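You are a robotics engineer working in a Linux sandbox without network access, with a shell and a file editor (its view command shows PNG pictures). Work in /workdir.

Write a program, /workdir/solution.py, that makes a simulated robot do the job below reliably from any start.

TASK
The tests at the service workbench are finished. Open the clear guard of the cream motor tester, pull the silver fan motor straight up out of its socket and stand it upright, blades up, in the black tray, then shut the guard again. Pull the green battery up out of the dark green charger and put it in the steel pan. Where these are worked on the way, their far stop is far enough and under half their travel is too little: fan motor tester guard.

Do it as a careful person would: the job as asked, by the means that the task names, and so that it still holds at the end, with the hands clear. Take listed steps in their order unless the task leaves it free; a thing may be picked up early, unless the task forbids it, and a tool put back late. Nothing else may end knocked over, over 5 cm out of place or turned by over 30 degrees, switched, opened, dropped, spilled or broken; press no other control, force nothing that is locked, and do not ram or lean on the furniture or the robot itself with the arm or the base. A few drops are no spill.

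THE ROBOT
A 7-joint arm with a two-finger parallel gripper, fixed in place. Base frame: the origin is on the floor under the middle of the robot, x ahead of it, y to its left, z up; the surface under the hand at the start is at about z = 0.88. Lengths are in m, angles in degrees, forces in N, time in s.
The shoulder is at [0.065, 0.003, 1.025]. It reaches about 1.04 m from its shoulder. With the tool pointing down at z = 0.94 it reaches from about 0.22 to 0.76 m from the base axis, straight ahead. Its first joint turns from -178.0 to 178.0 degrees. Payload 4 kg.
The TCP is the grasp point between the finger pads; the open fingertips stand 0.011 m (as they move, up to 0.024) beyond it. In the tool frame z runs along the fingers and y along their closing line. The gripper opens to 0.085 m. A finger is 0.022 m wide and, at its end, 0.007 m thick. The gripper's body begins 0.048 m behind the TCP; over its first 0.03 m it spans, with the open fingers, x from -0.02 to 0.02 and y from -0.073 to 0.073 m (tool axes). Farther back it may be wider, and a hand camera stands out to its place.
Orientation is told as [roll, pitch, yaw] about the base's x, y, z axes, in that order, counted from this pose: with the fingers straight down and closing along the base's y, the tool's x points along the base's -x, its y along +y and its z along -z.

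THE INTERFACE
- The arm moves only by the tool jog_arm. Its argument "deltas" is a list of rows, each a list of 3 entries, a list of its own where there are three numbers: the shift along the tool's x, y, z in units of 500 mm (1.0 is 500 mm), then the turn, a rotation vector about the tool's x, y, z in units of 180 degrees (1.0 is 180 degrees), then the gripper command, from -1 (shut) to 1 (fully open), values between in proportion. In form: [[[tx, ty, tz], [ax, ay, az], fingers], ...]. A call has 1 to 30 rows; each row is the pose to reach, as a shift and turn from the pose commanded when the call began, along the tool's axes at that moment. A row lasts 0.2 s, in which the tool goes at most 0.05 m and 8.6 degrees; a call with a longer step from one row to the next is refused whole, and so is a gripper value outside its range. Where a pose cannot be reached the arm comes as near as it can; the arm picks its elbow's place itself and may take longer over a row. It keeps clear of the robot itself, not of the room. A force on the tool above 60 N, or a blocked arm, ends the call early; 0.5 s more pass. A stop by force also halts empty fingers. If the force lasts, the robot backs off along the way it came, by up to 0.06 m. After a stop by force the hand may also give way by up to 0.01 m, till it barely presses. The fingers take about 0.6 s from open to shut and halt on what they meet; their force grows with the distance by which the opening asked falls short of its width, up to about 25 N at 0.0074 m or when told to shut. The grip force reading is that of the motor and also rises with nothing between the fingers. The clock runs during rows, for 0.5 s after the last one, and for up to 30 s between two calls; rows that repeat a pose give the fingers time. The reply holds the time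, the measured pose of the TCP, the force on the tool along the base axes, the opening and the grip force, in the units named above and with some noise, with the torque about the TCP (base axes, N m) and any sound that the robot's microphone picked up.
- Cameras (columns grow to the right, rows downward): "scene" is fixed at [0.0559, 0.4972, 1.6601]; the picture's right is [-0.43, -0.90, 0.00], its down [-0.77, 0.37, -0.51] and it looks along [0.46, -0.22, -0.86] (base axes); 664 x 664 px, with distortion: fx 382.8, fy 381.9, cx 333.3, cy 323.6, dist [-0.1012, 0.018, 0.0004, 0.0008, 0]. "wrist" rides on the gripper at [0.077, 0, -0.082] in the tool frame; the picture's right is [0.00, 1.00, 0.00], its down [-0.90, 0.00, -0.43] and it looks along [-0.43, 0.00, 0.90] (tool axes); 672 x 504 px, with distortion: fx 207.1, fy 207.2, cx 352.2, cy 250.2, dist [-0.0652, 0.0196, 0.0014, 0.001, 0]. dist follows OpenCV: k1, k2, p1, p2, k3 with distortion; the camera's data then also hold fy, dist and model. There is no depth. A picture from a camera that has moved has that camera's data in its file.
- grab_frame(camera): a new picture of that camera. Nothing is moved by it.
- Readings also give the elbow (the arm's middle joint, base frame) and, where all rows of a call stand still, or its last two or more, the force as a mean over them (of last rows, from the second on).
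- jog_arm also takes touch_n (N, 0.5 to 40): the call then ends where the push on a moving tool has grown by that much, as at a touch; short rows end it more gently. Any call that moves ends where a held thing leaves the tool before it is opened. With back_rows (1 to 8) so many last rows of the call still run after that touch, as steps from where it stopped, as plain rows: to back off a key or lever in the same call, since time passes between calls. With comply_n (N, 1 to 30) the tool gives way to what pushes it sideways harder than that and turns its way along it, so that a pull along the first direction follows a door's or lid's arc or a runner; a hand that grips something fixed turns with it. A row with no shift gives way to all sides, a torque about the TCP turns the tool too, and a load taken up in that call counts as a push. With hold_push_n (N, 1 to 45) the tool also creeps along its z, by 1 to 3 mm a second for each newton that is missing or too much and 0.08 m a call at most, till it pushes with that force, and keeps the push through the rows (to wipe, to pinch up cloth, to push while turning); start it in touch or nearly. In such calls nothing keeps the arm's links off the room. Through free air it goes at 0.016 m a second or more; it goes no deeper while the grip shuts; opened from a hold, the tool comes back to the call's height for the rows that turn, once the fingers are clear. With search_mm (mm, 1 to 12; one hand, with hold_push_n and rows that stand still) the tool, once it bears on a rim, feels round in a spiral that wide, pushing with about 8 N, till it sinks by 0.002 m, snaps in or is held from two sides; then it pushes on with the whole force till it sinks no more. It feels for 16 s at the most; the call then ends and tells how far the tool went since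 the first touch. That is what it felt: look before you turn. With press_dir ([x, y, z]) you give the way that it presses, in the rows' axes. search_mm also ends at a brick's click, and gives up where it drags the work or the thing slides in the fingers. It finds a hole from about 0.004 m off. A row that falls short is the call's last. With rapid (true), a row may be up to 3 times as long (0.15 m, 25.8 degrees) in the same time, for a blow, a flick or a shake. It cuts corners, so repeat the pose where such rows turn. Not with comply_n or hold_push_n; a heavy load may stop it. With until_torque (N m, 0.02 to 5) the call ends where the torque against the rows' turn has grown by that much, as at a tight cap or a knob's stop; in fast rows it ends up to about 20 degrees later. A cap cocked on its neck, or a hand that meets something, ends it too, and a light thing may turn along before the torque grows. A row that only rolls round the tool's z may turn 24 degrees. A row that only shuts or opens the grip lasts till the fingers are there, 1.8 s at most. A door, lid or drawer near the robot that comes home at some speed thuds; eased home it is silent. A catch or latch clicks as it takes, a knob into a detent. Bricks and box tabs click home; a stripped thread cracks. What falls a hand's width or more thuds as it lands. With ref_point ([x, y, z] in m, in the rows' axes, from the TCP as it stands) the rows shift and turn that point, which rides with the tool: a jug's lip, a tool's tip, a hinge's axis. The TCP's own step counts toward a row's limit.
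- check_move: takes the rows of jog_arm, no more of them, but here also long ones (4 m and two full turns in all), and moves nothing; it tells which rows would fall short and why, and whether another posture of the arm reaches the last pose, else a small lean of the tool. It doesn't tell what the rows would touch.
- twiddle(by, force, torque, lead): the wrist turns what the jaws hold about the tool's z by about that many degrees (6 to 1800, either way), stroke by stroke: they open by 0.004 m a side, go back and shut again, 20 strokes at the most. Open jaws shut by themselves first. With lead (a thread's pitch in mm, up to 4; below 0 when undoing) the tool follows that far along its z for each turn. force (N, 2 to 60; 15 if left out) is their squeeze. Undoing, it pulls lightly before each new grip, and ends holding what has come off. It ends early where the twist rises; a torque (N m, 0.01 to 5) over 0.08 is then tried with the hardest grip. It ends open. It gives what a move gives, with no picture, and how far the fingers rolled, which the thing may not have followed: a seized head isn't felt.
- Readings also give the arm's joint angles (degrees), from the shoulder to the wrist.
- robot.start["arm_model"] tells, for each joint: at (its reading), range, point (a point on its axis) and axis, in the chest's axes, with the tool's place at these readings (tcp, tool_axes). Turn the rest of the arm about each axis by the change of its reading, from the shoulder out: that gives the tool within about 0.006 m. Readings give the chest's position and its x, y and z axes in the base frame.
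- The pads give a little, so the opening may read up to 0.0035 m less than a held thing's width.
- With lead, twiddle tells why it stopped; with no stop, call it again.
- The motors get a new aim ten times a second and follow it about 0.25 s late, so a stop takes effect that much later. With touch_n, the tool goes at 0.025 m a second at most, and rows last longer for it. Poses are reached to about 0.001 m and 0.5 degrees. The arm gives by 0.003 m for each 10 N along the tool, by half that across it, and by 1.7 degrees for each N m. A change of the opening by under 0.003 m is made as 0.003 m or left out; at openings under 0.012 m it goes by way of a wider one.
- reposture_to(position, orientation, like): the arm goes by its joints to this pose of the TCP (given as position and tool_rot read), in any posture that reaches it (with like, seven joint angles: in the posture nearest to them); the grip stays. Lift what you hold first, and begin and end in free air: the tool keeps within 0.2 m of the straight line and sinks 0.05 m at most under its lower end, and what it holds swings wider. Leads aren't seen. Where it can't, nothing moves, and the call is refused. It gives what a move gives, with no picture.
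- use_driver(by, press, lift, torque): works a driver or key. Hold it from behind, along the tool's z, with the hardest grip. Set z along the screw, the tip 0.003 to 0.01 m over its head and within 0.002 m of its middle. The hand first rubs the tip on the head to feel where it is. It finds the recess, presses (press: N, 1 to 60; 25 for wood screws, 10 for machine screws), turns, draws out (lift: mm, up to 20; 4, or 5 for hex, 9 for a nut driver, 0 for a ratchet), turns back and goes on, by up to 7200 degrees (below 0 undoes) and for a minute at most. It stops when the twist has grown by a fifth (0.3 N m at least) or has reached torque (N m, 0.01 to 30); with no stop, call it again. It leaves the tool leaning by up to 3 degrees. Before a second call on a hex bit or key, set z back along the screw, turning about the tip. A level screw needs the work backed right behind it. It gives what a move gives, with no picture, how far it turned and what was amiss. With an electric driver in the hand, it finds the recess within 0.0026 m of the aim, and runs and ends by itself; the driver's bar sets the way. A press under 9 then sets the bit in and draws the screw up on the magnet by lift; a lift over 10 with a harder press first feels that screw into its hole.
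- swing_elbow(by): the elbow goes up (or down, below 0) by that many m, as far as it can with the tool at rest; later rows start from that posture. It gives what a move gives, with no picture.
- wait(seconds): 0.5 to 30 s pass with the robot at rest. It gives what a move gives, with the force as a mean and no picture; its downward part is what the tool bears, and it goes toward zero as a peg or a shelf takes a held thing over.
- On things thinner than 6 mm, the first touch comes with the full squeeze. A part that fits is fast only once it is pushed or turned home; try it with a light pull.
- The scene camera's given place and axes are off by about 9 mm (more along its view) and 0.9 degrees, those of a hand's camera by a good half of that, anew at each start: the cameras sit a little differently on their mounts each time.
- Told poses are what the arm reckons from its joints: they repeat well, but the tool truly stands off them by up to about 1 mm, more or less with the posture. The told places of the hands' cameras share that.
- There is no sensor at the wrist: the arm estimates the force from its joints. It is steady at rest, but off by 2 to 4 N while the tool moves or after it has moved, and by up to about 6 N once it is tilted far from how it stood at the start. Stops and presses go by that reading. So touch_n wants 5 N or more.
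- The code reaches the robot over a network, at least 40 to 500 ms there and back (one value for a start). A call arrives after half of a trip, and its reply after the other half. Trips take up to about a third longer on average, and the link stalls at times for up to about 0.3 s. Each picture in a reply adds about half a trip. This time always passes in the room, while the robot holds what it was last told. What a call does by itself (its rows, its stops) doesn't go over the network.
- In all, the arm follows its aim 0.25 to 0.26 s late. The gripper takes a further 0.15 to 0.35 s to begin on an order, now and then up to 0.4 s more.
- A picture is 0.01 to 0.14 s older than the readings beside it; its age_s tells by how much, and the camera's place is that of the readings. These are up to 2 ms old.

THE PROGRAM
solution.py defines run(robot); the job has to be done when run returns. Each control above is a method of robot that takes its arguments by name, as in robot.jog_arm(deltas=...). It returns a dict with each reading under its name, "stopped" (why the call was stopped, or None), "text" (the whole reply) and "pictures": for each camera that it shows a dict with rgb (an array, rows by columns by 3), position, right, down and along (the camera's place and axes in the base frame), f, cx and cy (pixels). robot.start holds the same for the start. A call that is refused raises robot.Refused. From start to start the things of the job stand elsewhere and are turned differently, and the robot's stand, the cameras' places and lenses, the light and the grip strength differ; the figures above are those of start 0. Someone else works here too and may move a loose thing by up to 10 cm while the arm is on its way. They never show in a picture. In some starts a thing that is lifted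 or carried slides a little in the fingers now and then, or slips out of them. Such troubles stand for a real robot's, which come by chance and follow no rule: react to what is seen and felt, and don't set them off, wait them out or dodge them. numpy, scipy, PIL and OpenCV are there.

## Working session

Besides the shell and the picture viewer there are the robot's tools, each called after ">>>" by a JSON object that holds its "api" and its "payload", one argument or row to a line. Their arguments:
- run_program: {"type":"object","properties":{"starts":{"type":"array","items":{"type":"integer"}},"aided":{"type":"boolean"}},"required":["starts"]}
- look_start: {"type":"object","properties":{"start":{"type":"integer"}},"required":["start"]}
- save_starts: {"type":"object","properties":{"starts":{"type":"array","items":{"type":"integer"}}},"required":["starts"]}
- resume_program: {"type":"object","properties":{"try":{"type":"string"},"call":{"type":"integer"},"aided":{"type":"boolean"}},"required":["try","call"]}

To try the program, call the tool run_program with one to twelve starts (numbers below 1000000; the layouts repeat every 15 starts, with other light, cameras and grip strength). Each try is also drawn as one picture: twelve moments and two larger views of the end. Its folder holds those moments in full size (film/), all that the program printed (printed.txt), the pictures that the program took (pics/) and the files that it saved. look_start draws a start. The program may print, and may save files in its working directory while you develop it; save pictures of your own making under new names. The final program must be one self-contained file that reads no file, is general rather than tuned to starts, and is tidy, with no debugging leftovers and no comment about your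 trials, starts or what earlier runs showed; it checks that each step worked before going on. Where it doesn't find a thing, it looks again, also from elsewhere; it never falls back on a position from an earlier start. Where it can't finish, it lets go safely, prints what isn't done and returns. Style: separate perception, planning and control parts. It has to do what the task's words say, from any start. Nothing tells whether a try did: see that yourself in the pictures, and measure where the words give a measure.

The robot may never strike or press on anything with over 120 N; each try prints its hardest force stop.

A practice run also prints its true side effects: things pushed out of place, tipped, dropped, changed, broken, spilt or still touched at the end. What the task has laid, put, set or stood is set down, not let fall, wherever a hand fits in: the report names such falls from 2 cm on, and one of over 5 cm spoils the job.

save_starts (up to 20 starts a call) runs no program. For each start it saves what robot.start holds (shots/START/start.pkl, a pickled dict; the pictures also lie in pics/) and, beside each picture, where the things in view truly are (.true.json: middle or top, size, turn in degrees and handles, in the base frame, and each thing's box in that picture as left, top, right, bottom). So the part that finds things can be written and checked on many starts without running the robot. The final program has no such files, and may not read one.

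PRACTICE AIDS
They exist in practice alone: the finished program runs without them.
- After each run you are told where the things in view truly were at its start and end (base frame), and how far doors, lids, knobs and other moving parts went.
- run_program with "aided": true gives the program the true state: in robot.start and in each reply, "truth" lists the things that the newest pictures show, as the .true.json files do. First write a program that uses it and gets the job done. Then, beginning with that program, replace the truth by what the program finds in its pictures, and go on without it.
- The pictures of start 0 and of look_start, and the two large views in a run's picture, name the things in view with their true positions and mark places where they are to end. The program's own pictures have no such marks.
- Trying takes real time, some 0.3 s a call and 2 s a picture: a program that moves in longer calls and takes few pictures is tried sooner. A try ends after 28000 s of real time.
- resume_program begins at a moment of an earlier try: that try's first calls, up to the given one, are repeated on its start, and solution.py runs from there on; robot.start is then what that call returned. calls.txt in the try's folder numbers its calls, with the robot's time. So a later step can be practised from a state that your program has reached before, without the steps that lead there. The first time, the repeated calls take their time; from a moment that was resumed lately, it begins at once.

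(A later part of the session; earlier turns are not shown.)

```bash
cd /workdir && cat src/p2*.py
```

```text
# ======================================================================================
# Planning
# ======================================================================================

MAST = np.array([-0.055, 0.165])
HAND_CAMERA = np.array([0.077, 0.0, -0.082])
PALM_CORNER = np.array([-0.02, 0.0, -0.048])
FULL_OPENING = 0.085
MOTOR_CARRY_Z = BENCH_Z + 0.080
BATTERY_CARRY_Z = BENCH_Z + 0.095

# Balls (x, y, z, radius) in the tool frame that cover the hand, its cameras and its fingers.
HAND_BALLS = np.array(
    [[0, 0, -z, 0.047] for z in (0.16, 0.21, 0.26)]
    + [[0, 0, -0.115, 0.042], [-0.040, 0, -0.122, 0.016], [0.088, 0, -0.092, 0.024]]
    + [[0.066, y, -0.150, 0.024] for y in (-0.03, 0.03)]
    + [[0, y, -0.075, 0.018] for y in (-0.056, 0, 0.056)])
FINGER_BALLS = np.array([[0, side * y, z, 0.016] for side in (-1, 0, 1)
                         for y, z in ((0.042, 0.008), (0.050, -0.020), (0.060, -0.045))])
TOOL_BALLS = np.vstack([HAND_BALLS, FINGER_BALLS])
LINK_RADIUS = 0.06


class Kinematics:
    """The arm's kinematics, for many postures at once."""

    def __init__(self, start):
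        model = start["arm_model"]
        chest = Frame(np.array(start["chest position"]), np.array(start["chest axes"]).T)
        self.rest = np.array(model["at"])
        self.low, self.high = np.array(model["range"]).T
        self.points = chest.at(model["point"])
        axes = np.array(model["axis"]) @ chest.R.T
        self.axes = axes / np.linalg.norm(axes, axis=1, keepdims=True)
        self.skew = np.cross(np.eye(3), self.axes[:, None])
        self.tcp = chest.at(model["tcp"])
        self.tool_axes = Rotation.from_matrix(chest.R @ np.array(model["tool_axes"]).T).as_matrix()

    def forward(self, q):
        """The tool's position and axes, and the joints' points and axes."""
        angle = np.radians(q - self.rest)[..., None, None]
        turns = np.eye(3) + np.sin(angle) * self.skew + (1 - np.cos(angle)) * (self.skew @ self.skew)
        R, t = np.broadcast_to(np.eye(3), (len(q), 3, 3)), np.zeros((len(q), 3))
        points, axes = np.empty((2, len(q), 7, 3))
        for i in range(7):
            points[:, i], axes[:, i] = R @ self.points[i] + t, R @ self.axes[i]
            R = R @ turns[:, i]
            t = points[:, i] - R @ self.points[i]
        return R @ self.tcp + t, R @ self.tool_axes, points, axes

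    def pose(self, q):
        p, R = self.forward(q[None])[:2]
        return Frame(p[0], R[0])

    def solve(self, q, p, R, rounds, mobility=1.0):
        """Move by least joint motion, as the arm does. Gives postures, misses and agility."""
        for _ in range(rounds):
            tcp, tool, points, axes = self.forward(q)
            turn = Rotation.from_matrix(R @ tool.transpose(0, 2, 1)).as_rotvec()
            error = np.concatenate([p - tcp, 0.3 * turn], axis=1)
            miss = np.linalg.norm(error, axis=1)
            error *= (0.12 / np.maximum(miss, 0.12))[:, None]
            JT = np.concatenate([np.cross(axes, tcp[:, None] - points), 0.3 * axes], axis=2) * mobility
            JJT = JT.transpose(0, 2, 1) @ JT
            q = q + np.degrees(JT @ np.linalg.solve(JJT + 2e-4 * np.eye(6), error[..., None]))[..., 0]
        return q, miss, np.sqrt(np.abs(np.linalg.eigvalsh(JJT)[:, 0]))

    def postures(self, poses, swivels=(-40.0, 0.0, 40.0)):
        """Elbow-up postures that reach the poses, with the index of the pose for each."""
        index = np.repeat(np.arange(len(poses)), len(swivels))
        p, R = np.array([f.p for f in poses])[index], np.array([f.R for f in poses])[index]
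        wrist = p - 0.3 * R[:, :, 2] - self.points[0]
        q = np.tile([0.0, 20.0, 0.0, 90.0, 0.0, 60.0, 0.0], (len(p), 1))
        q[:, 2] = np.tile(swivels, len(poses))
        q[:, 0] = np.degrees(np.arctan2(wrist[:, 1], wrist[:, 0])) + 0.8 * q[:, 2]
        q, miss, _ = self.solve(q, p, R, 30, mobility=np.array([1, 1, 0, 1, 1, 1, 1])[:, None])
        flipped = q * [1, 1, 1, 1, 1, -1, 1] + [0, 0, 0, 0, 180, 0, 180]
        q, index = wrap(np.vstack([q, flipped])), np.tile(index, 2)
        good = (np.tile(miss, 2) < 0.002) & (self.joint_room(q) > 0)
        return q[good], index[good]

    def joint_room(self, q):
        return np.minimum(q - self.low, self.high - q).min(axis=1)


@dataclass
class Box:
    frame: Frame
    half: np.ndarray

    @staticmethod
    def within(frame, low, high):
        low, high = np.array(low), np.array(high)
        return Box(Frame(frame.at((low + high) / 2), frame.R), (high - low) / 2)

    def distance(self, points):
        outside = np.abs(self.frame.local(points)) - self.half
        return np.linalg.norm(np.maximum(outside, 0), axis=-1) + np.minimum(outside.max(axis=-1), 0)


@dataclass
class Option:
    """One way to do a step: tool poses to pass, and how much less it is liked than the best."""
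    poses: list
    cost: float = 0.0
    detail: object = None


class Planner:
    """Chooses postures and ways that keep clear of joint limits, singularities and obstacles."""

    def __init__(self, start):
        self.kinematics = Kinematics(start)
        self.scene_camera = np.array(start["pictures"]["scene"]["position"])
        self.random = np.random.default_rng(0)

    def clearance(self, q, obstacles, balls):
        """The least gap between the arm with these tool balls and the obstacles or the robot."""
        tcp, tool, joints, _ = self.kinematics.forward(q)
        parts = np.array([0.35, 0.7, 1.0])[:, None]
        links = [joints[:, [a]] + parts * (joints[:, [b]] - joints[:, [a]]) for a, b in ((1, 3), (3, 5))]
        centres = np.concatenate(links + [tcp[:, None] + balls[:, :3] @ tool.transpose(0, 2, 1)], axis=1)
        radii = np.concatenate([np.full(6, LINK_RADIUS), balls[:, 3]])
        gap = np.minimum(centres[..., 2] - BENCH_Z, np.linalg.norm(centres[..., :2] - MAST, axis=-1) - 0.035)
        gap = np.minimum(gap, np.linalg.norm(centres - self.scene_camera, axis=-1) - 0.08)
        for obstacle in obstacles:
            gap = np.minimum(gap, obstacle.distance(centres))
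        hand = centres[:, 5:]
        column = hand - joints[:, [1]]
        column[..., 2] = np.maximum(column[..., 2], 0)
        upper_arm = hand[:, :, None] - links[0][:, None, :2]
        own = np.minimum(np.linalg.norm(column, axis=-1), np.linalg.norm(upper_arm, axis=-1).min(axis=2))
        gap[:, 5:] = np.minimum(gap[:, 5:], own - 0.07)
        return (gap - radii).min(axis=1)

    def choose(self, options, obstacles, now, balls=HAND_BALLS, stay=False):
        """The best option and the posture to begin it in; with stay, that is the present one."""
        if not options:
            raise Unfinished("there is no room for the fingers")
        if stay:
            q, index = np.tile(now, (len(options), 1)), np.arange(len(options))
        else:
            q, index = self.kinematics.postures([option.poses[0] for option in options])
        if not len(q):
            raise Unfinished("it is out of reach")
        p = np.array([[f.p for f in option.poses] for option in options])[index]
        R = np.array([[f.R for f in option.poses] for option in options])[index]
        first, safety = q, np.ones(len(q))
        for k in range(p.shape[1]):
            q, miss, agility = self.kinematics.solve(q, p[:, k], R[:, k], 5)
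            safety = np.minimum.reduce([
                safety, (0.004 - miss) / 0.002, (self.kinematics.joint_room(q) - 3) / 12,
                (agility - 0.015) / 0.045, self.clearance(q, obstacles, balls) / 0.025])
        cost = np.array([option.cost for option in options])[index]
        cost += np.abs(first - now).max(axis=1) / 1500 + np.abs(first[:, 2]) / 800
        best = np.argmax(np.where(safety > 0, np.sqrt(np.abs(safety)) - cost, -np.inf))
        if safety[best] <= 0:
            raise Unfinished("there is no clear way for the arm")
        return options[index[best]], first[best]

    def route(self, now, goal, obstacles):
        """Postures to pass on a clear way through joint space from now to goal."""
        def clear(starts, ends, room):
            """Which straight ways keep their distance; close to their start, room is enough."""
            parts = np.linspace(0, 1, 16)[:, None]
            ways = starts[..., None, :] + parts * (ends - starts)[:, None]
            gap = self.clearance(ways.reshape(-1, 7), obstacles, TOOL_BALLS).reshape(len(ends), -1)
            return (gap >= np.minimum(room + 0.15 * parts.T, 0.05)).all(axis=1)

        def length(a, b):
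            return np.linalg.norm(a - b, axis=-1)

        rooms = self.clearance(np.array([now, goal]), obstacles, TOOL_BALLS) - 0.005
        spread = np.linspace(0, 1, 200)[:, None] * [50, 45, 40, 45, 50, 60, 60]
        for share in (0.0, 0.0, 0.5, 0.5, 0.5, 0.5):
            middles = now + (0.5 + self.random.uniform(-share, share, (len(spread), 1))) * (goal - now)
            vias = middles + spread * self.random.normal(size=spread.shape)
            vias = np.clip(vias, self.kinematics.low + 5, self.kinematics.high - 5)
            leaving, arriving = clear(now, vias, rooms[0]), clear(goal, vias, rooms[1])
            if (leaving & arriving).any():
                best = np.argmin(np.where(leaving & arriving, length(now, vias) + length(vias, goal), np.inf))
                return [vias[best], goal] if best or share else [goal]
            if share and leaving.any() and arriving.any():
                firsts, seconds = self.random.choice(vias[leaving], 300), self.random.choice(vias[arriving], 300)
                total = length(now, firsts) + length(firsts, seconds) + length(seconds, goal)
                total[~clear(firsts, seconds, 0.05)] = np.inf
                if np.isfinite(total.min()):
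                    return [firsts[total.argmin()], seconds[total.argmin()], goal]
        raise Unfinished("there is no clear way for the arm")

    def hops(self, now, goal):
        """Split a straight way in joint space until the tool runs nearly straight in each part."""
        tcp = self.kinematics.forward(np.linspace(now, goal, 9))[0]
        off = tcp - np.linspace(tcp[0], tcp[-1], 9)
        if np.linalg.norm(off, axis=1).max() < 0.08 and tcp[:, 2].min() > tcp[[0, -1], 2].min() - 0.02:
            return [goal]
        middle = (now + goal) / 2
        return self.hops(now, middle) + self.hops(middle, goal)


# ---- What is in the way

def walls(frame, size):
    for axis, side in itertools.product((0, 1), (-1, 1)):
        low, high = size * [-0.5, -0.5, 0], size * [0.5, 0.5, 1]
        low[axis], high[axis] = side * size[axis] / 2 + np.array([-0.002, 0.002])
        yield Box.within(frame, low, high)


def controls(things):
    """The keys and switches, which nothing may touch or fall on."""
    extents = {"tester": ([-0.19, -0.115, 0], [-0.15, -0.02, DECK_Z + 0.012]),
               "charger": ([-0.066, -0.165, 0], [-0.026, -0.138, BAY_Z + 0.012])}
    return [Box.within(things[name], *extent) for name, extent in extents.items() if name in things]


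def obstacles_of(things, guard_angle):
    """Boxes round the things that are known. The room well behind the tester counts as a wall."""
    boxes = controls(things)
    if "tester" in things:
        boxes += [Box.within(things["tester"], [-0.208, -0.128, 0], [0.128, 0.128, DECK_Z]),
                  Box.within(things["tester"], [0.29, -2, 0], [1, 2, 2])]
    if "tester" in things and guard_angle is not None:
        guard = swung(things["tester"], guard_angle)
        boxes += [Box.within(guard, [-0.105, -0.105, DECK_Z], [0.105, 0.105, 0.156]),
                  Box.within(guard, [-0.142, -0.056, 0.106], [-0.105, 0.056, 0.118])]
    if "charger" in things:
        boxes.append(Box.within(things["charger"], [-0.108, -0.167, 0], [0.058, 0.046, BAY_Z]))
    for name, size in (("tray", TRAY_SIZE), ("pan", PAN_SIZE)):
        if name in things:
            boxes += walls(things[name], size)
    return boxes


# Between steps the arm stays above whatever else stands on the bench.
CLUTTER = Box.within(BASE, [-2, -2, 0], [2, 2, BENCH_Z + 0.12])


# ---- Looking, and working the guard

def look_options(point, distance, headings=range(0, 360, 30), best_lean=0):
    """Poses from which the hand camera sees the point above the fingers."""
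    options = []
    for heading, lean in itertools.product(headings, (-10, 5, 20, 35)):
        R = leaning(heading, lean)
        pose = Frame(point - R @ (HAND_CAMERA + distance * Z), R)
        options.append(Option([pose], abs(lean - best_lean) / 200, heading))
    return options


def handle_pose(tester, angle, style):
    """The tool's pose for holding the handle bar; the bar rolls between the pads on the arc."""
    lean_shut, lean_open, skew, roll = style
    lean = lean_shut + (lean_open - lean_shut) * angle / GUARD_OPEN
    R = tester.R @ rot(Y, -lean) @ rot(X, skew) @ FINGERS_DOWN @ rot(Z, roll)
    return Frame(swung(tester, angle).at(HANDLE), R).backed(0.003)


def guard_options(tester, start, end):
    """Ways to take the handle at one angle of the guard and swing it to another."""
    options = []
    for style in itertools.product((35, 50, 60), (45, 55), (-25, -12, 0, 12, 25), (-90, 90)):
        arc = [handle_pose(tester, angle, style) for angle in np.linspace(start, end, 9)]
        cost = abs(style[0] - 50) / 300 + abs(style[1] - 45) / 200 + abs(style[2]) / 500
        options.append(Option([arc[0].backed(0.13)] + arc + [arc[-1].backed(0.13)], cost, style))
    return options


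# ---- Taking and placing

@dataclass
class Grasp:
    """A way to take a thing. Its frame lies under the thing's middle, with x away from the hand."""
    frame: Frame
    size: np.ndarray
    approach: list  # tool poses in that frame, from clear above down to the grip
    opening: float
    carry_z: float
    cost: float

    @property
    def grip(self):
        return self.approach[-1]

    def way_in(self):
        return [self.frame @ pose for pose in self.approach]

    def way_up(self):
        """The thing's frames as it goes straight up and is then held level."""
        middle = self.frame.at(self.size[2] / 2 * Z)
        level = Frame(middle, self.frame.R).levelled().at_height(max(self.carry_z, self.frame.p[2] + 0.03))
        room = 0.025 * min(1, self.frame.tilt / 25)
        return [self.frame.shifted((level.p[2] + self.size[2] / 2 + room - middle[2]) * Z), level]

    def finger_gap(self, obstacles):
        """How near the open fingers come to anything on the way in."""
        y = self.opening / 2
        points = [[x, side * (y + out), z] for x in (-0.011, 0.011) for side in (-1, 1)
                  for out, z in ((0.004, 0.011), (0.007, -0.01), (0.015, -0.03))]
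        way = self.way_in()
        points = np.array([a.towards(b, part).at(points) for a, b in zip(way, way[1:]) for part in (0.3, 0.6, 1)])
        return min([points[..., 2].min() - BENCH_Z] + [box.distance(points).min() for box in obstacles])


def way_past(start, end, boxes):
    """Points along a short level way from start to end that avoids passing over the boxes."""
    parts = np.linspace(0, 1, 13)[1:, None]
    bulges = [np.cross(Z, end - start) * share for share in np.linspace(-0.5, 0.5, 21)]
    ways = np.array([start + parts * (end - start) + np.sin(np.pi * parts) * bulge for bulge in bulges])
    over = sum(box.distance(ways * [1, 1, 0] + BENCH_Z * Z) < 0.045 for box in boxes)
    return ways[np.argmin(over.sum(axis=1) + 3 * np.abs(np.linspace(-1, 1, 21)))]


def deliveries(held, grip, places, things):
    """Ways to carry a thing from the frame held to one of the places and to leave it there."""
    for place, leaving, cost in places:
        way = way_past(held.p, place.at_height(held.p[2]).p, controls(things))
        for timing in (0.5, 1, 2):
            turns = wrap(place.yaw - held.yaw) * (np.arange(1, len(way) + 1) / len(way)) ** timing
            carry = [Frame(point, rot(Z, turn) @ held.R) @ grip for point, turn in zip(way, turns)]
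            yield Option(carry + leaving, cost + 0.02 * (timing != 1), (carry, place))


def transfers(grasps, places, things, obstacles, failed):
    """Ways to take a thing and deliver it. Grasps like the failed ones are liked less."""
    options = []
    for grasp in grasps:
        gap = grasp.finger_gap(obstacles)
        if gap < -0.002:
            continue
        way_in, way_up = grasp.way_in(), grasp.way_up()
        lead = way_in + [frame @ grasp.grip for frame in way_up]
        cost = grasp.cost + 30 * max(0.008 - gap, 0)
        cost += 0.3 * sum(np.linalg.norm(pose.turn_to(way_in[-1])) < 30 for pose in failed)
        options += [Option(lead + option.poses, cost + option.cost, grasp)
                    for option in deliveries(way_up[-1], grasp.grip, places(way_up[-1], grasp, things), things)]
    return options


# The fingers pass under the blades, the palm stops short of them, and the way out clears the tray's rim.
MOTOR_APPROACH = [facing_motor(*step) for step in
                  ((0.125, 0.18, 55), (0.105, 0.07, 60), (0.068, 0.037, 64), (0.0255, 0.032, 64))]
MOTOR_RETREAT = [facing_motor(*step) for step in ((0.070, 0.0565, 60), (0.105, 0.080, 58), (0.100, 0.17, 35))]


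def motor_grasps(motor):
    return [Grasp(motor @ Frame.upright(0, 0, 0, side), MOTOR_SIZE, MOTOR_APPROACH, FULL_OPENING, MOTOR_CARRY_Z, 0.0)
            for side in (0, 90, 180, 270)]


def motor_landing(place, grip):
    """The tool's pose when the motor lands, tipped on its far edge just enough to keep the palm off the rim."""
    edge = MOTOR_SIZE[0] / 2 * X
    for tip in np.arange(0, 15, 0.5):
        tipped = Frame(edge - rot(Y, tip) @ edge, rot(Y, tip)) @ grip
        if tipped.at(PALM_CORNER)[2] > TRAY_SIZE[2] - FLOOR_Z + 0.006:
            break
    return place @ tipped


def motor_leaving(place, grip):
    return [motor_landing(place, grip)] + [place @ pose for pose in MOTOR_RETREAT]


def seat_places(held, grasp, things):
    """The motor's socket, where it can wait."""
    for side in (0, 90, 180, 270):
        place = things["tester"] @ Frame.upright(0, 0, DECK_Z, side)
        yield place, motor_leaving(place, grasp.grip), abs(wrap(side)) / 500


def tray_places(held, grasp, things):
    """Places in the tray, best with the hand coming over one of its long walls."""
    for side, turn in itertools.product((0, 90, 180, 270), (-16, -8, 0, 8, 16)):
        lengthwise = side % 180 == 0
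        place = things["tray"] @ Frame.upright(0, 0, FLOOR_Z, side)
        place = place @ Frame.upright(0.02 if lengthwise else 0.004, 0, 0, turn)
        if abs(wrap(place.yaw - held.yaw)) < 140:
            cost = lengthwise + abs(turn) / 100 + abs(wrap(place.yaw - held.yaw)) / 1000
            yield place, motor_leaving(place, grasp.grip), cost


def battery_grasps(battery):
    """Grasps over any face that is turned upwards, best across a narrow side."""
    for turn, lean in itertools.product(Rotation.create_group("O").as_matrix(), (-25, -12, 0, 12, 25)):
        size = np.abs(turn.T) @ BATTERY_SIZE
        frame = (battery @ Frame(np.zeros(3), turn)).backed(size[2] / 2)
        if frame.tilt < 55:
            grip = Frame((size[2] - 0.014) * Z, leaning(0, lean))
            approach = [grip.backed(distance) for distance in (0.16, 0.08, 0.04, 0.0)]
            cost = abs(lean) / 200 + frame.tilt / 200 + 0.5 * (size[1] > 0.06)
            yield Grasp(frame, size, approach, min(size[1] + 0.022, FULL_OPENING), BATTERY_CARRY_Z, cost)


def pan_places(held, grasp, things):
    for turn in (-90, -45, 0, 45, 90):
        place = Frame(things["pan"].at(FLOOR_Z * Z), rot(Z, turn) @ held.R)
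        yield place, [place @ grasp.grip, (place @ grasp.grip).shifted(0.15 * Z)], abs(turn) / 500


def rests_in(point, container, size, height):
    """Whether a thing's middle is inside the container, no higher than height above its floor."""
    local = container.local(point)
    return bool((np.abs(local[:2]) < size[:2] / 2 - 0.02).all() and local[2] < FLOOR_Z + height)
```

```bash
cd /workdir && cat src/p4*.py
```

```text
# ======================================================================================
# The job
# ======================================================================================

ATTEMPTS = 6
HANDLE_OPENING = 0.032

# The point of each thing that the hand camera is aimed at, and from how far.
SIGHTS = {"tester": ([-0.13, 0, DECK_Z], 0.34), "charger": ([0, 0, BAY_Z], 0.29),
          "tray": ([0, 0, 0.03], 0.30), "pan": ([0, 0, 0.03], 0.33)}


def require(condition, trouble):
    if not condition:
        raise Unfinished(trouble)


class Job:
    def __init__(self, robot):
        self.arm, self.eyes, self.planner = Arm(robot), Eyes(robot), Planner(robot.start)
        self.overview = View(robot.start["pictures"]["scene"], self.eyes.scene_camera)
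        self.things = {}
        self.guard = 0.0
        self.engaged = False   # the hand is down among the things
        self.load = None       # the grasp in which a thing is held
        self.last_held = None  # where the thing in work was last known to be
        self.failed_grasps = []

    # ---- Getting about

    def obstacles(self):
        return obstacles_of(self.things, self.guard)

    def go(self, options, obstacles=None, balls=HAND_BALLS):
        """Choose one of the options and bring the empty hand to its first pose."""
        option, posture = self.planner.choose(options, obstacles or self.obstacles(), self.arm.joints, balls)
        for via in self.planner.route(self.arm.joints, posture, self.obstacles() + [CLUTTER]):
            for hop in self.planner.hops(self.arm.joints, via):
                require(self.arm.reposture(self.planner.kinematics.pose(hop), hop), "the arm was stopped")
        return option

    def let_go(self):
        """Put down whatever is held, right where the hand is, and draw the hand clear."""
        arm = self.arm
        if self.load and arm.opening > 0.02:
            arm.lower(arm.pose.at_height(BENCH_Z + self.load.grip.p[2]))
        if self.engaged:
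            if arm.width == 0 and arm.opening > 0.004:
                arm.set_fingers(min(arm.opening + 0.02, FULL_OPENING))
            arm.feel(arm.pose.backed(0.05), 10.0)
            arm.follow([arm.pose.backed(0.04), arm.pose.backed(0.05).shifted(0.07 * Z)])
            arm.set_fingers(FULL_OPENING)
        self.load, self.engaged = None, False

    def attempt(self, action, *arguments):
        """Run an action. If it goes wrong, let go and give False."""
        try:
            action(*arguments)
            return True
        except Unfinished as trouble:
            print(f"Looking again, because {trouble}.")
            self.let_go()
            return False

    # ---- Looking

    def view(self):
        self.arm.rest()
        return self.eyes.hand_view()

    def looks(self, point, distance, count=1, headings=range(0, 360, 30), best_lean=0):
        """Views of the point from up to count different sides, as far as the arm gets there."""
        views = []
        while len(views) < count:
            try:
                heading = self.go(look_options(point, distance, headings, best_lean), balls=TOOL_BALLS).detail
            except Unfinished:
                break
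            views.append(self.view())
            headings = [other for other in headings if abs(wrap(other - heading)) > 80]
        return views

    def survey(self):
        """Ever more views of the room: first from the scene camera, then from all round the robot."""
        yield self.overview
        yield self.eyes.scene_view()
        for bearing in (0, -50, 50, -100, 100, -150, 150):
            for view in self.looks(rot(Z, bearing) @ (0.45 * X) + BENCH_Z * Z, 0.45):
                yield view
                yield self.eyes.scene_view()

    def guesses(self, name):
        if name in self.things:
            yield self.things[name]
        for view in self.survey():
            yield self.eyes.find_level(name, [view], 0.1 * X, 0.8, leniency=0.1)

    def locate(self, name, hidden=()):
        """Measure a thing on the bench from close by, with the hidden solids left out of the picture."""
        aim, distance = SIGHTS[name]
        for guess in filter(None, self.guesses(name)):
            for _ in range(2):
                views = [view.without(hidden) for view in self.looks(guess.at(aim), distance)]
                pose = views and self.eyes.find_level(name, views, guess.p, 0.15)
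                if not pose:
                    break
                self.things[name] = pose
                if pose.distance(guess) < 0.05:
                    return views
                guess = pose
        raise Unfinished(f"the {name} was not found")

    def seek(self, name, near):
        """Find a loose thing in whatever way it lies. Gives its pose and close views of it."""
        near = near * [1, 1, 0] + (BENCH_Z + 0.05) * Z
        sweeps = [(near, 0.30, 0.15), (near, 0.40, 0.30)]
        sweeps += [(near + rot(Z, bearing) @ (0.2 * X), 0.33, 0.2) for bearing in range(0, 360, 90)]
        for point, distance, radius in sweeps:
            views = self.looks(point, distance, 3, best_lean=20)
            pose = views and self.eyes.find_loose(name, views, point, radius)
            if pose:
                views = self.looks(pose.p, 0.24, 3, best_lean=35) or views
                pose = self.eyes.find_loose(name, views, pose.p, 0.02)
            if pose:
                return pose, views
        raise Unfinished(f"the {name} was not found")

    def has_moved(self, name, load):
        """Look past the held thing's solids whether the container is seen elsewhere; note that place."""
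        views, old = [self.view().without(load)], self.things[name]
        pose = self.eyes.find_level(name, views, old.p, 0.13)
        if not pose or (pose.distance(old) < 0.012 and abs(wrap(pose.yaw - old.yaw, 180)) < 10):
            return False
        self.things[name] = pose
        return True

    def take_stock(self):
        """Find the things, and use the tester to correct the hand camera."""
        self.locate("tester")
        for _ in range(3):
            tester = self.things["tester"]
            views = [view for distance, sides in ((0.34, (-30, 0, 30)), (0.28, (-120, -90, 90, 120)))
                     for view in self.looks(tester.at(SIGHTS["tester"][0]), distance, 1, tester.yaw + np.array(sides))]
            tester = len(views) == 2 and self.eyes.calibrate_hand(views, tester)
            if tester:
                break
        require(tester, "the tester could not be measured")
        self.things["tester"] = tester
        for name in ("charger", "pan", "tray"):
            self.locate(name)

    # ---- The guard

    def measure_guard(self):
        tester = self.things["tester"]
        angle = self.eyes.guard_angle([self.view()], tester)
        if angle is None:
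            views = self.looks(tester.at([0, 0, 0.2]), 0.35, 2, best_lean=20)
            angle = self.eyes.guard_angle(views, tester) if views else None
        require(angle is not None, "the guard's handle was not found")
        self.guard = 0.0 if angle < 2 else GUARD_OPEN if angle > GUARD_OPEN - 3 else angle

    def swing_guard(self, goal):
        arm, tester = self.arm, self.things["tester"]
        style = self.go(guard_options(tester, self.guard, goal), obstacles_of(self.things, None)).detail
        self.measure_guard()
        arc = [handle_pose(tester, angle, style) for angle in np.linspace(self.guard, goal, 20)]
        arm.set_fingers(HANDLE_OPENING)
        self.engaged = True
        require(arm.follow([arc[0].backed(0.03)]) and not arm.feel(arc[0]), "the hand did not get to the handle")
        arm.set_fingers(0, bound=True)
        require(arm.holds(HANDLE_THICKNESS), "the fingers missed the handle")
        require(arm.follow(arc[1:-1], step=0.02, bound=True), "the guard stuck")
        beyond = handle_pose(tester, goal + (1 if goal else -2), style)
        arm.follow([beyond], step=0.003, bound=True, touch_n=15)
        arm.set_fingers(HANDLE_OPENING)
        require(arm.follow([arc[-1].backed(0.13)]), "the hand did not get off the handle")
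        arm.set_fingers(FULL_OPENING)
        self.engaged = False

    def set_guard(self, goal):
        for _ in range(ATTEMPTS):
            self.attempt(self.swing_guard, goal)
            self.measure_guard()
            if self.guard == goal:
                return
        raise Unfinished("the guard did not get there")

    # ---- Taking and placing

    def take(self, grasp):
        """From the second pose of the way in: grip the thing and lift it straight up."""
        arm, way = self.arm, grasp.way_in()
        self.failed_grasps.append(way[-1])
        arm.set_fingers(grasp.opening)
        require(arm.follow(way[1:-1]), "the hand was stopped on its way in")
        arm.feel(way[-1])
        require(arm.pose.distance(way[-1]) < 0.008, "the fingers met something on their way in")
        arm.set_fingers(0, bound=True)
        require(arm.holds(grasp.size[1]), "the fingers did not close on it squarely")
        self.failed_grasps.pop()
        self.load = grasp
        self.move_load([frame @ grasp.grip for frame in grasp.way_up()], step=0.006, bound=True)

    def check_load(self):
        self.last_held = self.arm.pose.p
        require(self.arm.opening > self.load.size[1] - 0.012, "it slipped out of the fingers")

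    def move_load(self, poses, **manner):
        arrived = self.arm.follow(poses, **manner)
        self.check_load()
        require(arrived, "the arm was stopped while it carried it")

    def carry(self, places):
        """Carry the load over the best of the places, and give that place."""
        held = (self.arm.commanded @ self.load.grip.inverse()).levelled()
        options = list(deliveries(held, self.load.grip, places(held, self.load, self.things), self.things))
        way, place = self.planner.choose(options, self.obstacles(), self.arm.joints, stay=True)[0].detail
        self.move_load(way, step=0.02)
        return place

    def bring(self, places, container, solids):
        """Carry the load over the container, following that if it has been moved. Gives the place."""
        for _ in range(3):
            place = self.carry(places)
            if not self.has_moved(container, solids(self.arm.pose @ self.load.grip.inverse())):
                return place
        raise Unfinished(f"the {container} does not stay in its place")

    def set_down(self, landing, leeway):
        """Lower the load and open the fingers; if it bears more than leeway too high, lift it again."""
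        arm, above = self.arm, self.arm.commanded
        self.move_load([landing.shifted(0.045 * Z)], step=0.01)
        arm.lower(landing)
        self.check_load()
        if arm.pose.p[2] > landing.p[2] + leeway:
            self.move_load([arm.pose.at_height(above.p[2]), above], step=0.01)
            return False
        arm.set_fingers(self.load.opening)
        self.load = None
        return True

    # ---- The motor

    def take_motor(self, motor):
        options = transfers(motor_grasps(motor), tray_places, self.things, self.obstacles(), self.failed_grasps)
        grasp = self.go(options).detail
        views = [self.view()]
        self.engaged = True
        require(self.arm.follow(grasp.way_in()[1:2]), "the hand was stopped on its way in")
        expected = grasp.frame.backed(-FAN_Z)
        fan = self.eyes.find_near("fan", views + [self.view()], expected, 0.01)
        require(fan and fan.distance(expected) < 0.012, "the motor is not where it was thought to be")
        if fan.distance(expected) > 0.003:
            grasp.frame = grasp.frame.shifted(fan.p - expected.p)
        self.take(grasp)

    def motor_grip(self):
        """The tool's pose in the held motor's frame, which changes if that slides in the fingers."""
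        view = self.view()
        held = self.arm.pose @ self.load.grip.inverse()
        fan = self.eyes.find_near("fan", [view], held.backed(-FAN_Z), 0.02)
        if not fan:
            return self.load.grip
        tilt = Rotation.align_vectors(fan.R[:, 2], held.R[:, 2])[0].as_matrix()
        return Frame(fan.p, tilt @ held.R).backed(FAN_Z).inverse() @ self.arm.pose

    def leave_motor(self, place):
        """Draw the hand out from under the blades. Gives views of the motor."""
        retreat, views = [place @ pose for pose in MOTOR_RETREAT], []
        self.arm.feel(retreat[0], 8.0)
        for pose in retreat[1:]:
            require(self.arm.follow([pose]), "the hand was stopped on its way out")
            views.append(self.view())
        self.engaged = False
        return views

    def transfer_motor(self, motor):
        self.take_motor(motor)
        place = self.bring(tray_places, "tray", lambda held: motor_solids(held.backed(-FAN_Z)))
        if not self.set_down(motor_landing(place, self.motor_grip()), 0.015):
            place = self.carry(seat_places)
            self.set_down(motor_landing(place, self.motor_grip()), np.inf)
            self.leave_motor(place)
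            raise Unfinished("the motor does not go down into the tray")
        views = self.leave_motor(place)
        fan = self.eyes.find_near("fan", views, place.backed(-FAN_Z), 0.03)
        require(fan and self.motor_stands(fan, views), "the motor is not seen standing in the tray")

    def motor_stands(self, fan, views):
        views = [view.without(motor_solids(fan)) for view in views]
        tray = self.eyes.find_level("tray", views, self.things["tray"].p, 0.11, leniency=0.2)
        return bool(tray) and fan.tilt < 7 and rests_in(fan.p, tray, TRAY_SIZE, FAN_Z + 0.01)

    def move_motor(self):
        motor, hidden = self.things["tester"].shifted(DECK_Z * Z), []
        self.failed_grasps, self.last_held = [], motor.p
        for _ in range(ATTEMPTS):
            self.locate("tray", hidden)
            if self.attempt(self.transfer_motor, motor):
                return
            fan, views = self.seek("fan", self.last_held)
            if self.motor_stands(fan, views):
                return
            motor, hidden, self.last_held = self.eyes.motor_under(fan, views), motor_solids(fan), fan.p
        raise Unfinished("the motor does not stand in the tray")

    # ---- The battery

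    def transfer_battery(self, battery):
        arm = self.arm
        options = transfers(battery_grasps(battery), pan_places, self.things, self.obstacles(), self.failed_grasps)
        grasp = self.go(options).detail
        self.engaged = True
        self.take(grasp)
        relation = grasp.frame.inverse() @ battery
        for _ in range(2):
            place = self.bring(pan_places, "pan", lambda held: battery_solids(held @ relation))
            if self.set_down(place @ grasp.grip, 0.038):
                break
        require(not self.load, "the battery does not go down into the pan")
        way_out = [arm.pose.backed(0.04), (place @ grasp.grip).shifted(0.15 * Z)]
        require(arm.follow(way_out), "the hand was stopped on its way out")
        arm.set_fingers(FULL_OPENING)
        self.engaged = False
        views = self.looks(place.at(relation.p), 0.27, 2, best_lean=20)
        battery = views and self.eyes.find_loose("battery", views, place.p, 0.06)
        require(battery and self.battery_lies(battery, views), "the battery is not seen in the pan")

    def battery_lies(self, battery, views):
        views = [view.without(battery_solids(battery)) for view in views]
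        pan = self.eyes.find_level("pan", views, self.things["pan"].p, 0.11, leniency=0.1)
        return bool(pan) and rests_in(battery.p, pan, PAN_SIZE, 0.045)

    def move_battery(self):
        views = self.locate("charger")
        middle = self.things["charger"].at([-0.02, -0.05, 0])
        battery = self.eyes.find_level("battery", views, middle, 0.1, BENCH_Z + BAY_Z + BATTERY_SIZE[2] / 2)
        battery, hidden = battery or self.seek("battery", middle)[0], []
        self.failed_grasps, self.last_held = [], battery.p
        for _ in range(ATTEMPTS):
            self.locate("pan", hidden)
            if self.attempt(self.transfer_battery, battery):
                return
            battery, views = self.seek("battery", self.last_held)
            if self.battery_lies(battery, views):
                return
            hidden, self.last_held = battery_solids(battery), battery.p
        raise Unfinished("the battery does not lie in the pan")


def run(robot):
    job = Job(robot)
    steps = [("find the things", job.take_stock),
             ("open the guard", lambda: job.set_guard(GUARD_OPEN)),
             ("stand the motor in the tray", job.move_motor),
             ("shut the guard", lambda: job.set_guard(0.0)),
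             ("put the battery in the pan", job.move_battery)]
    for index, (_, step) in enumerate(steps):
        try:
            step()
        except Unfinished as trouble:
            print(f"Stopped, because {trouble}. Not done: {'; '.join(name for name, _ in steps[index:])}.")
            job.let_go()
            return
    print("The job is done.")
```

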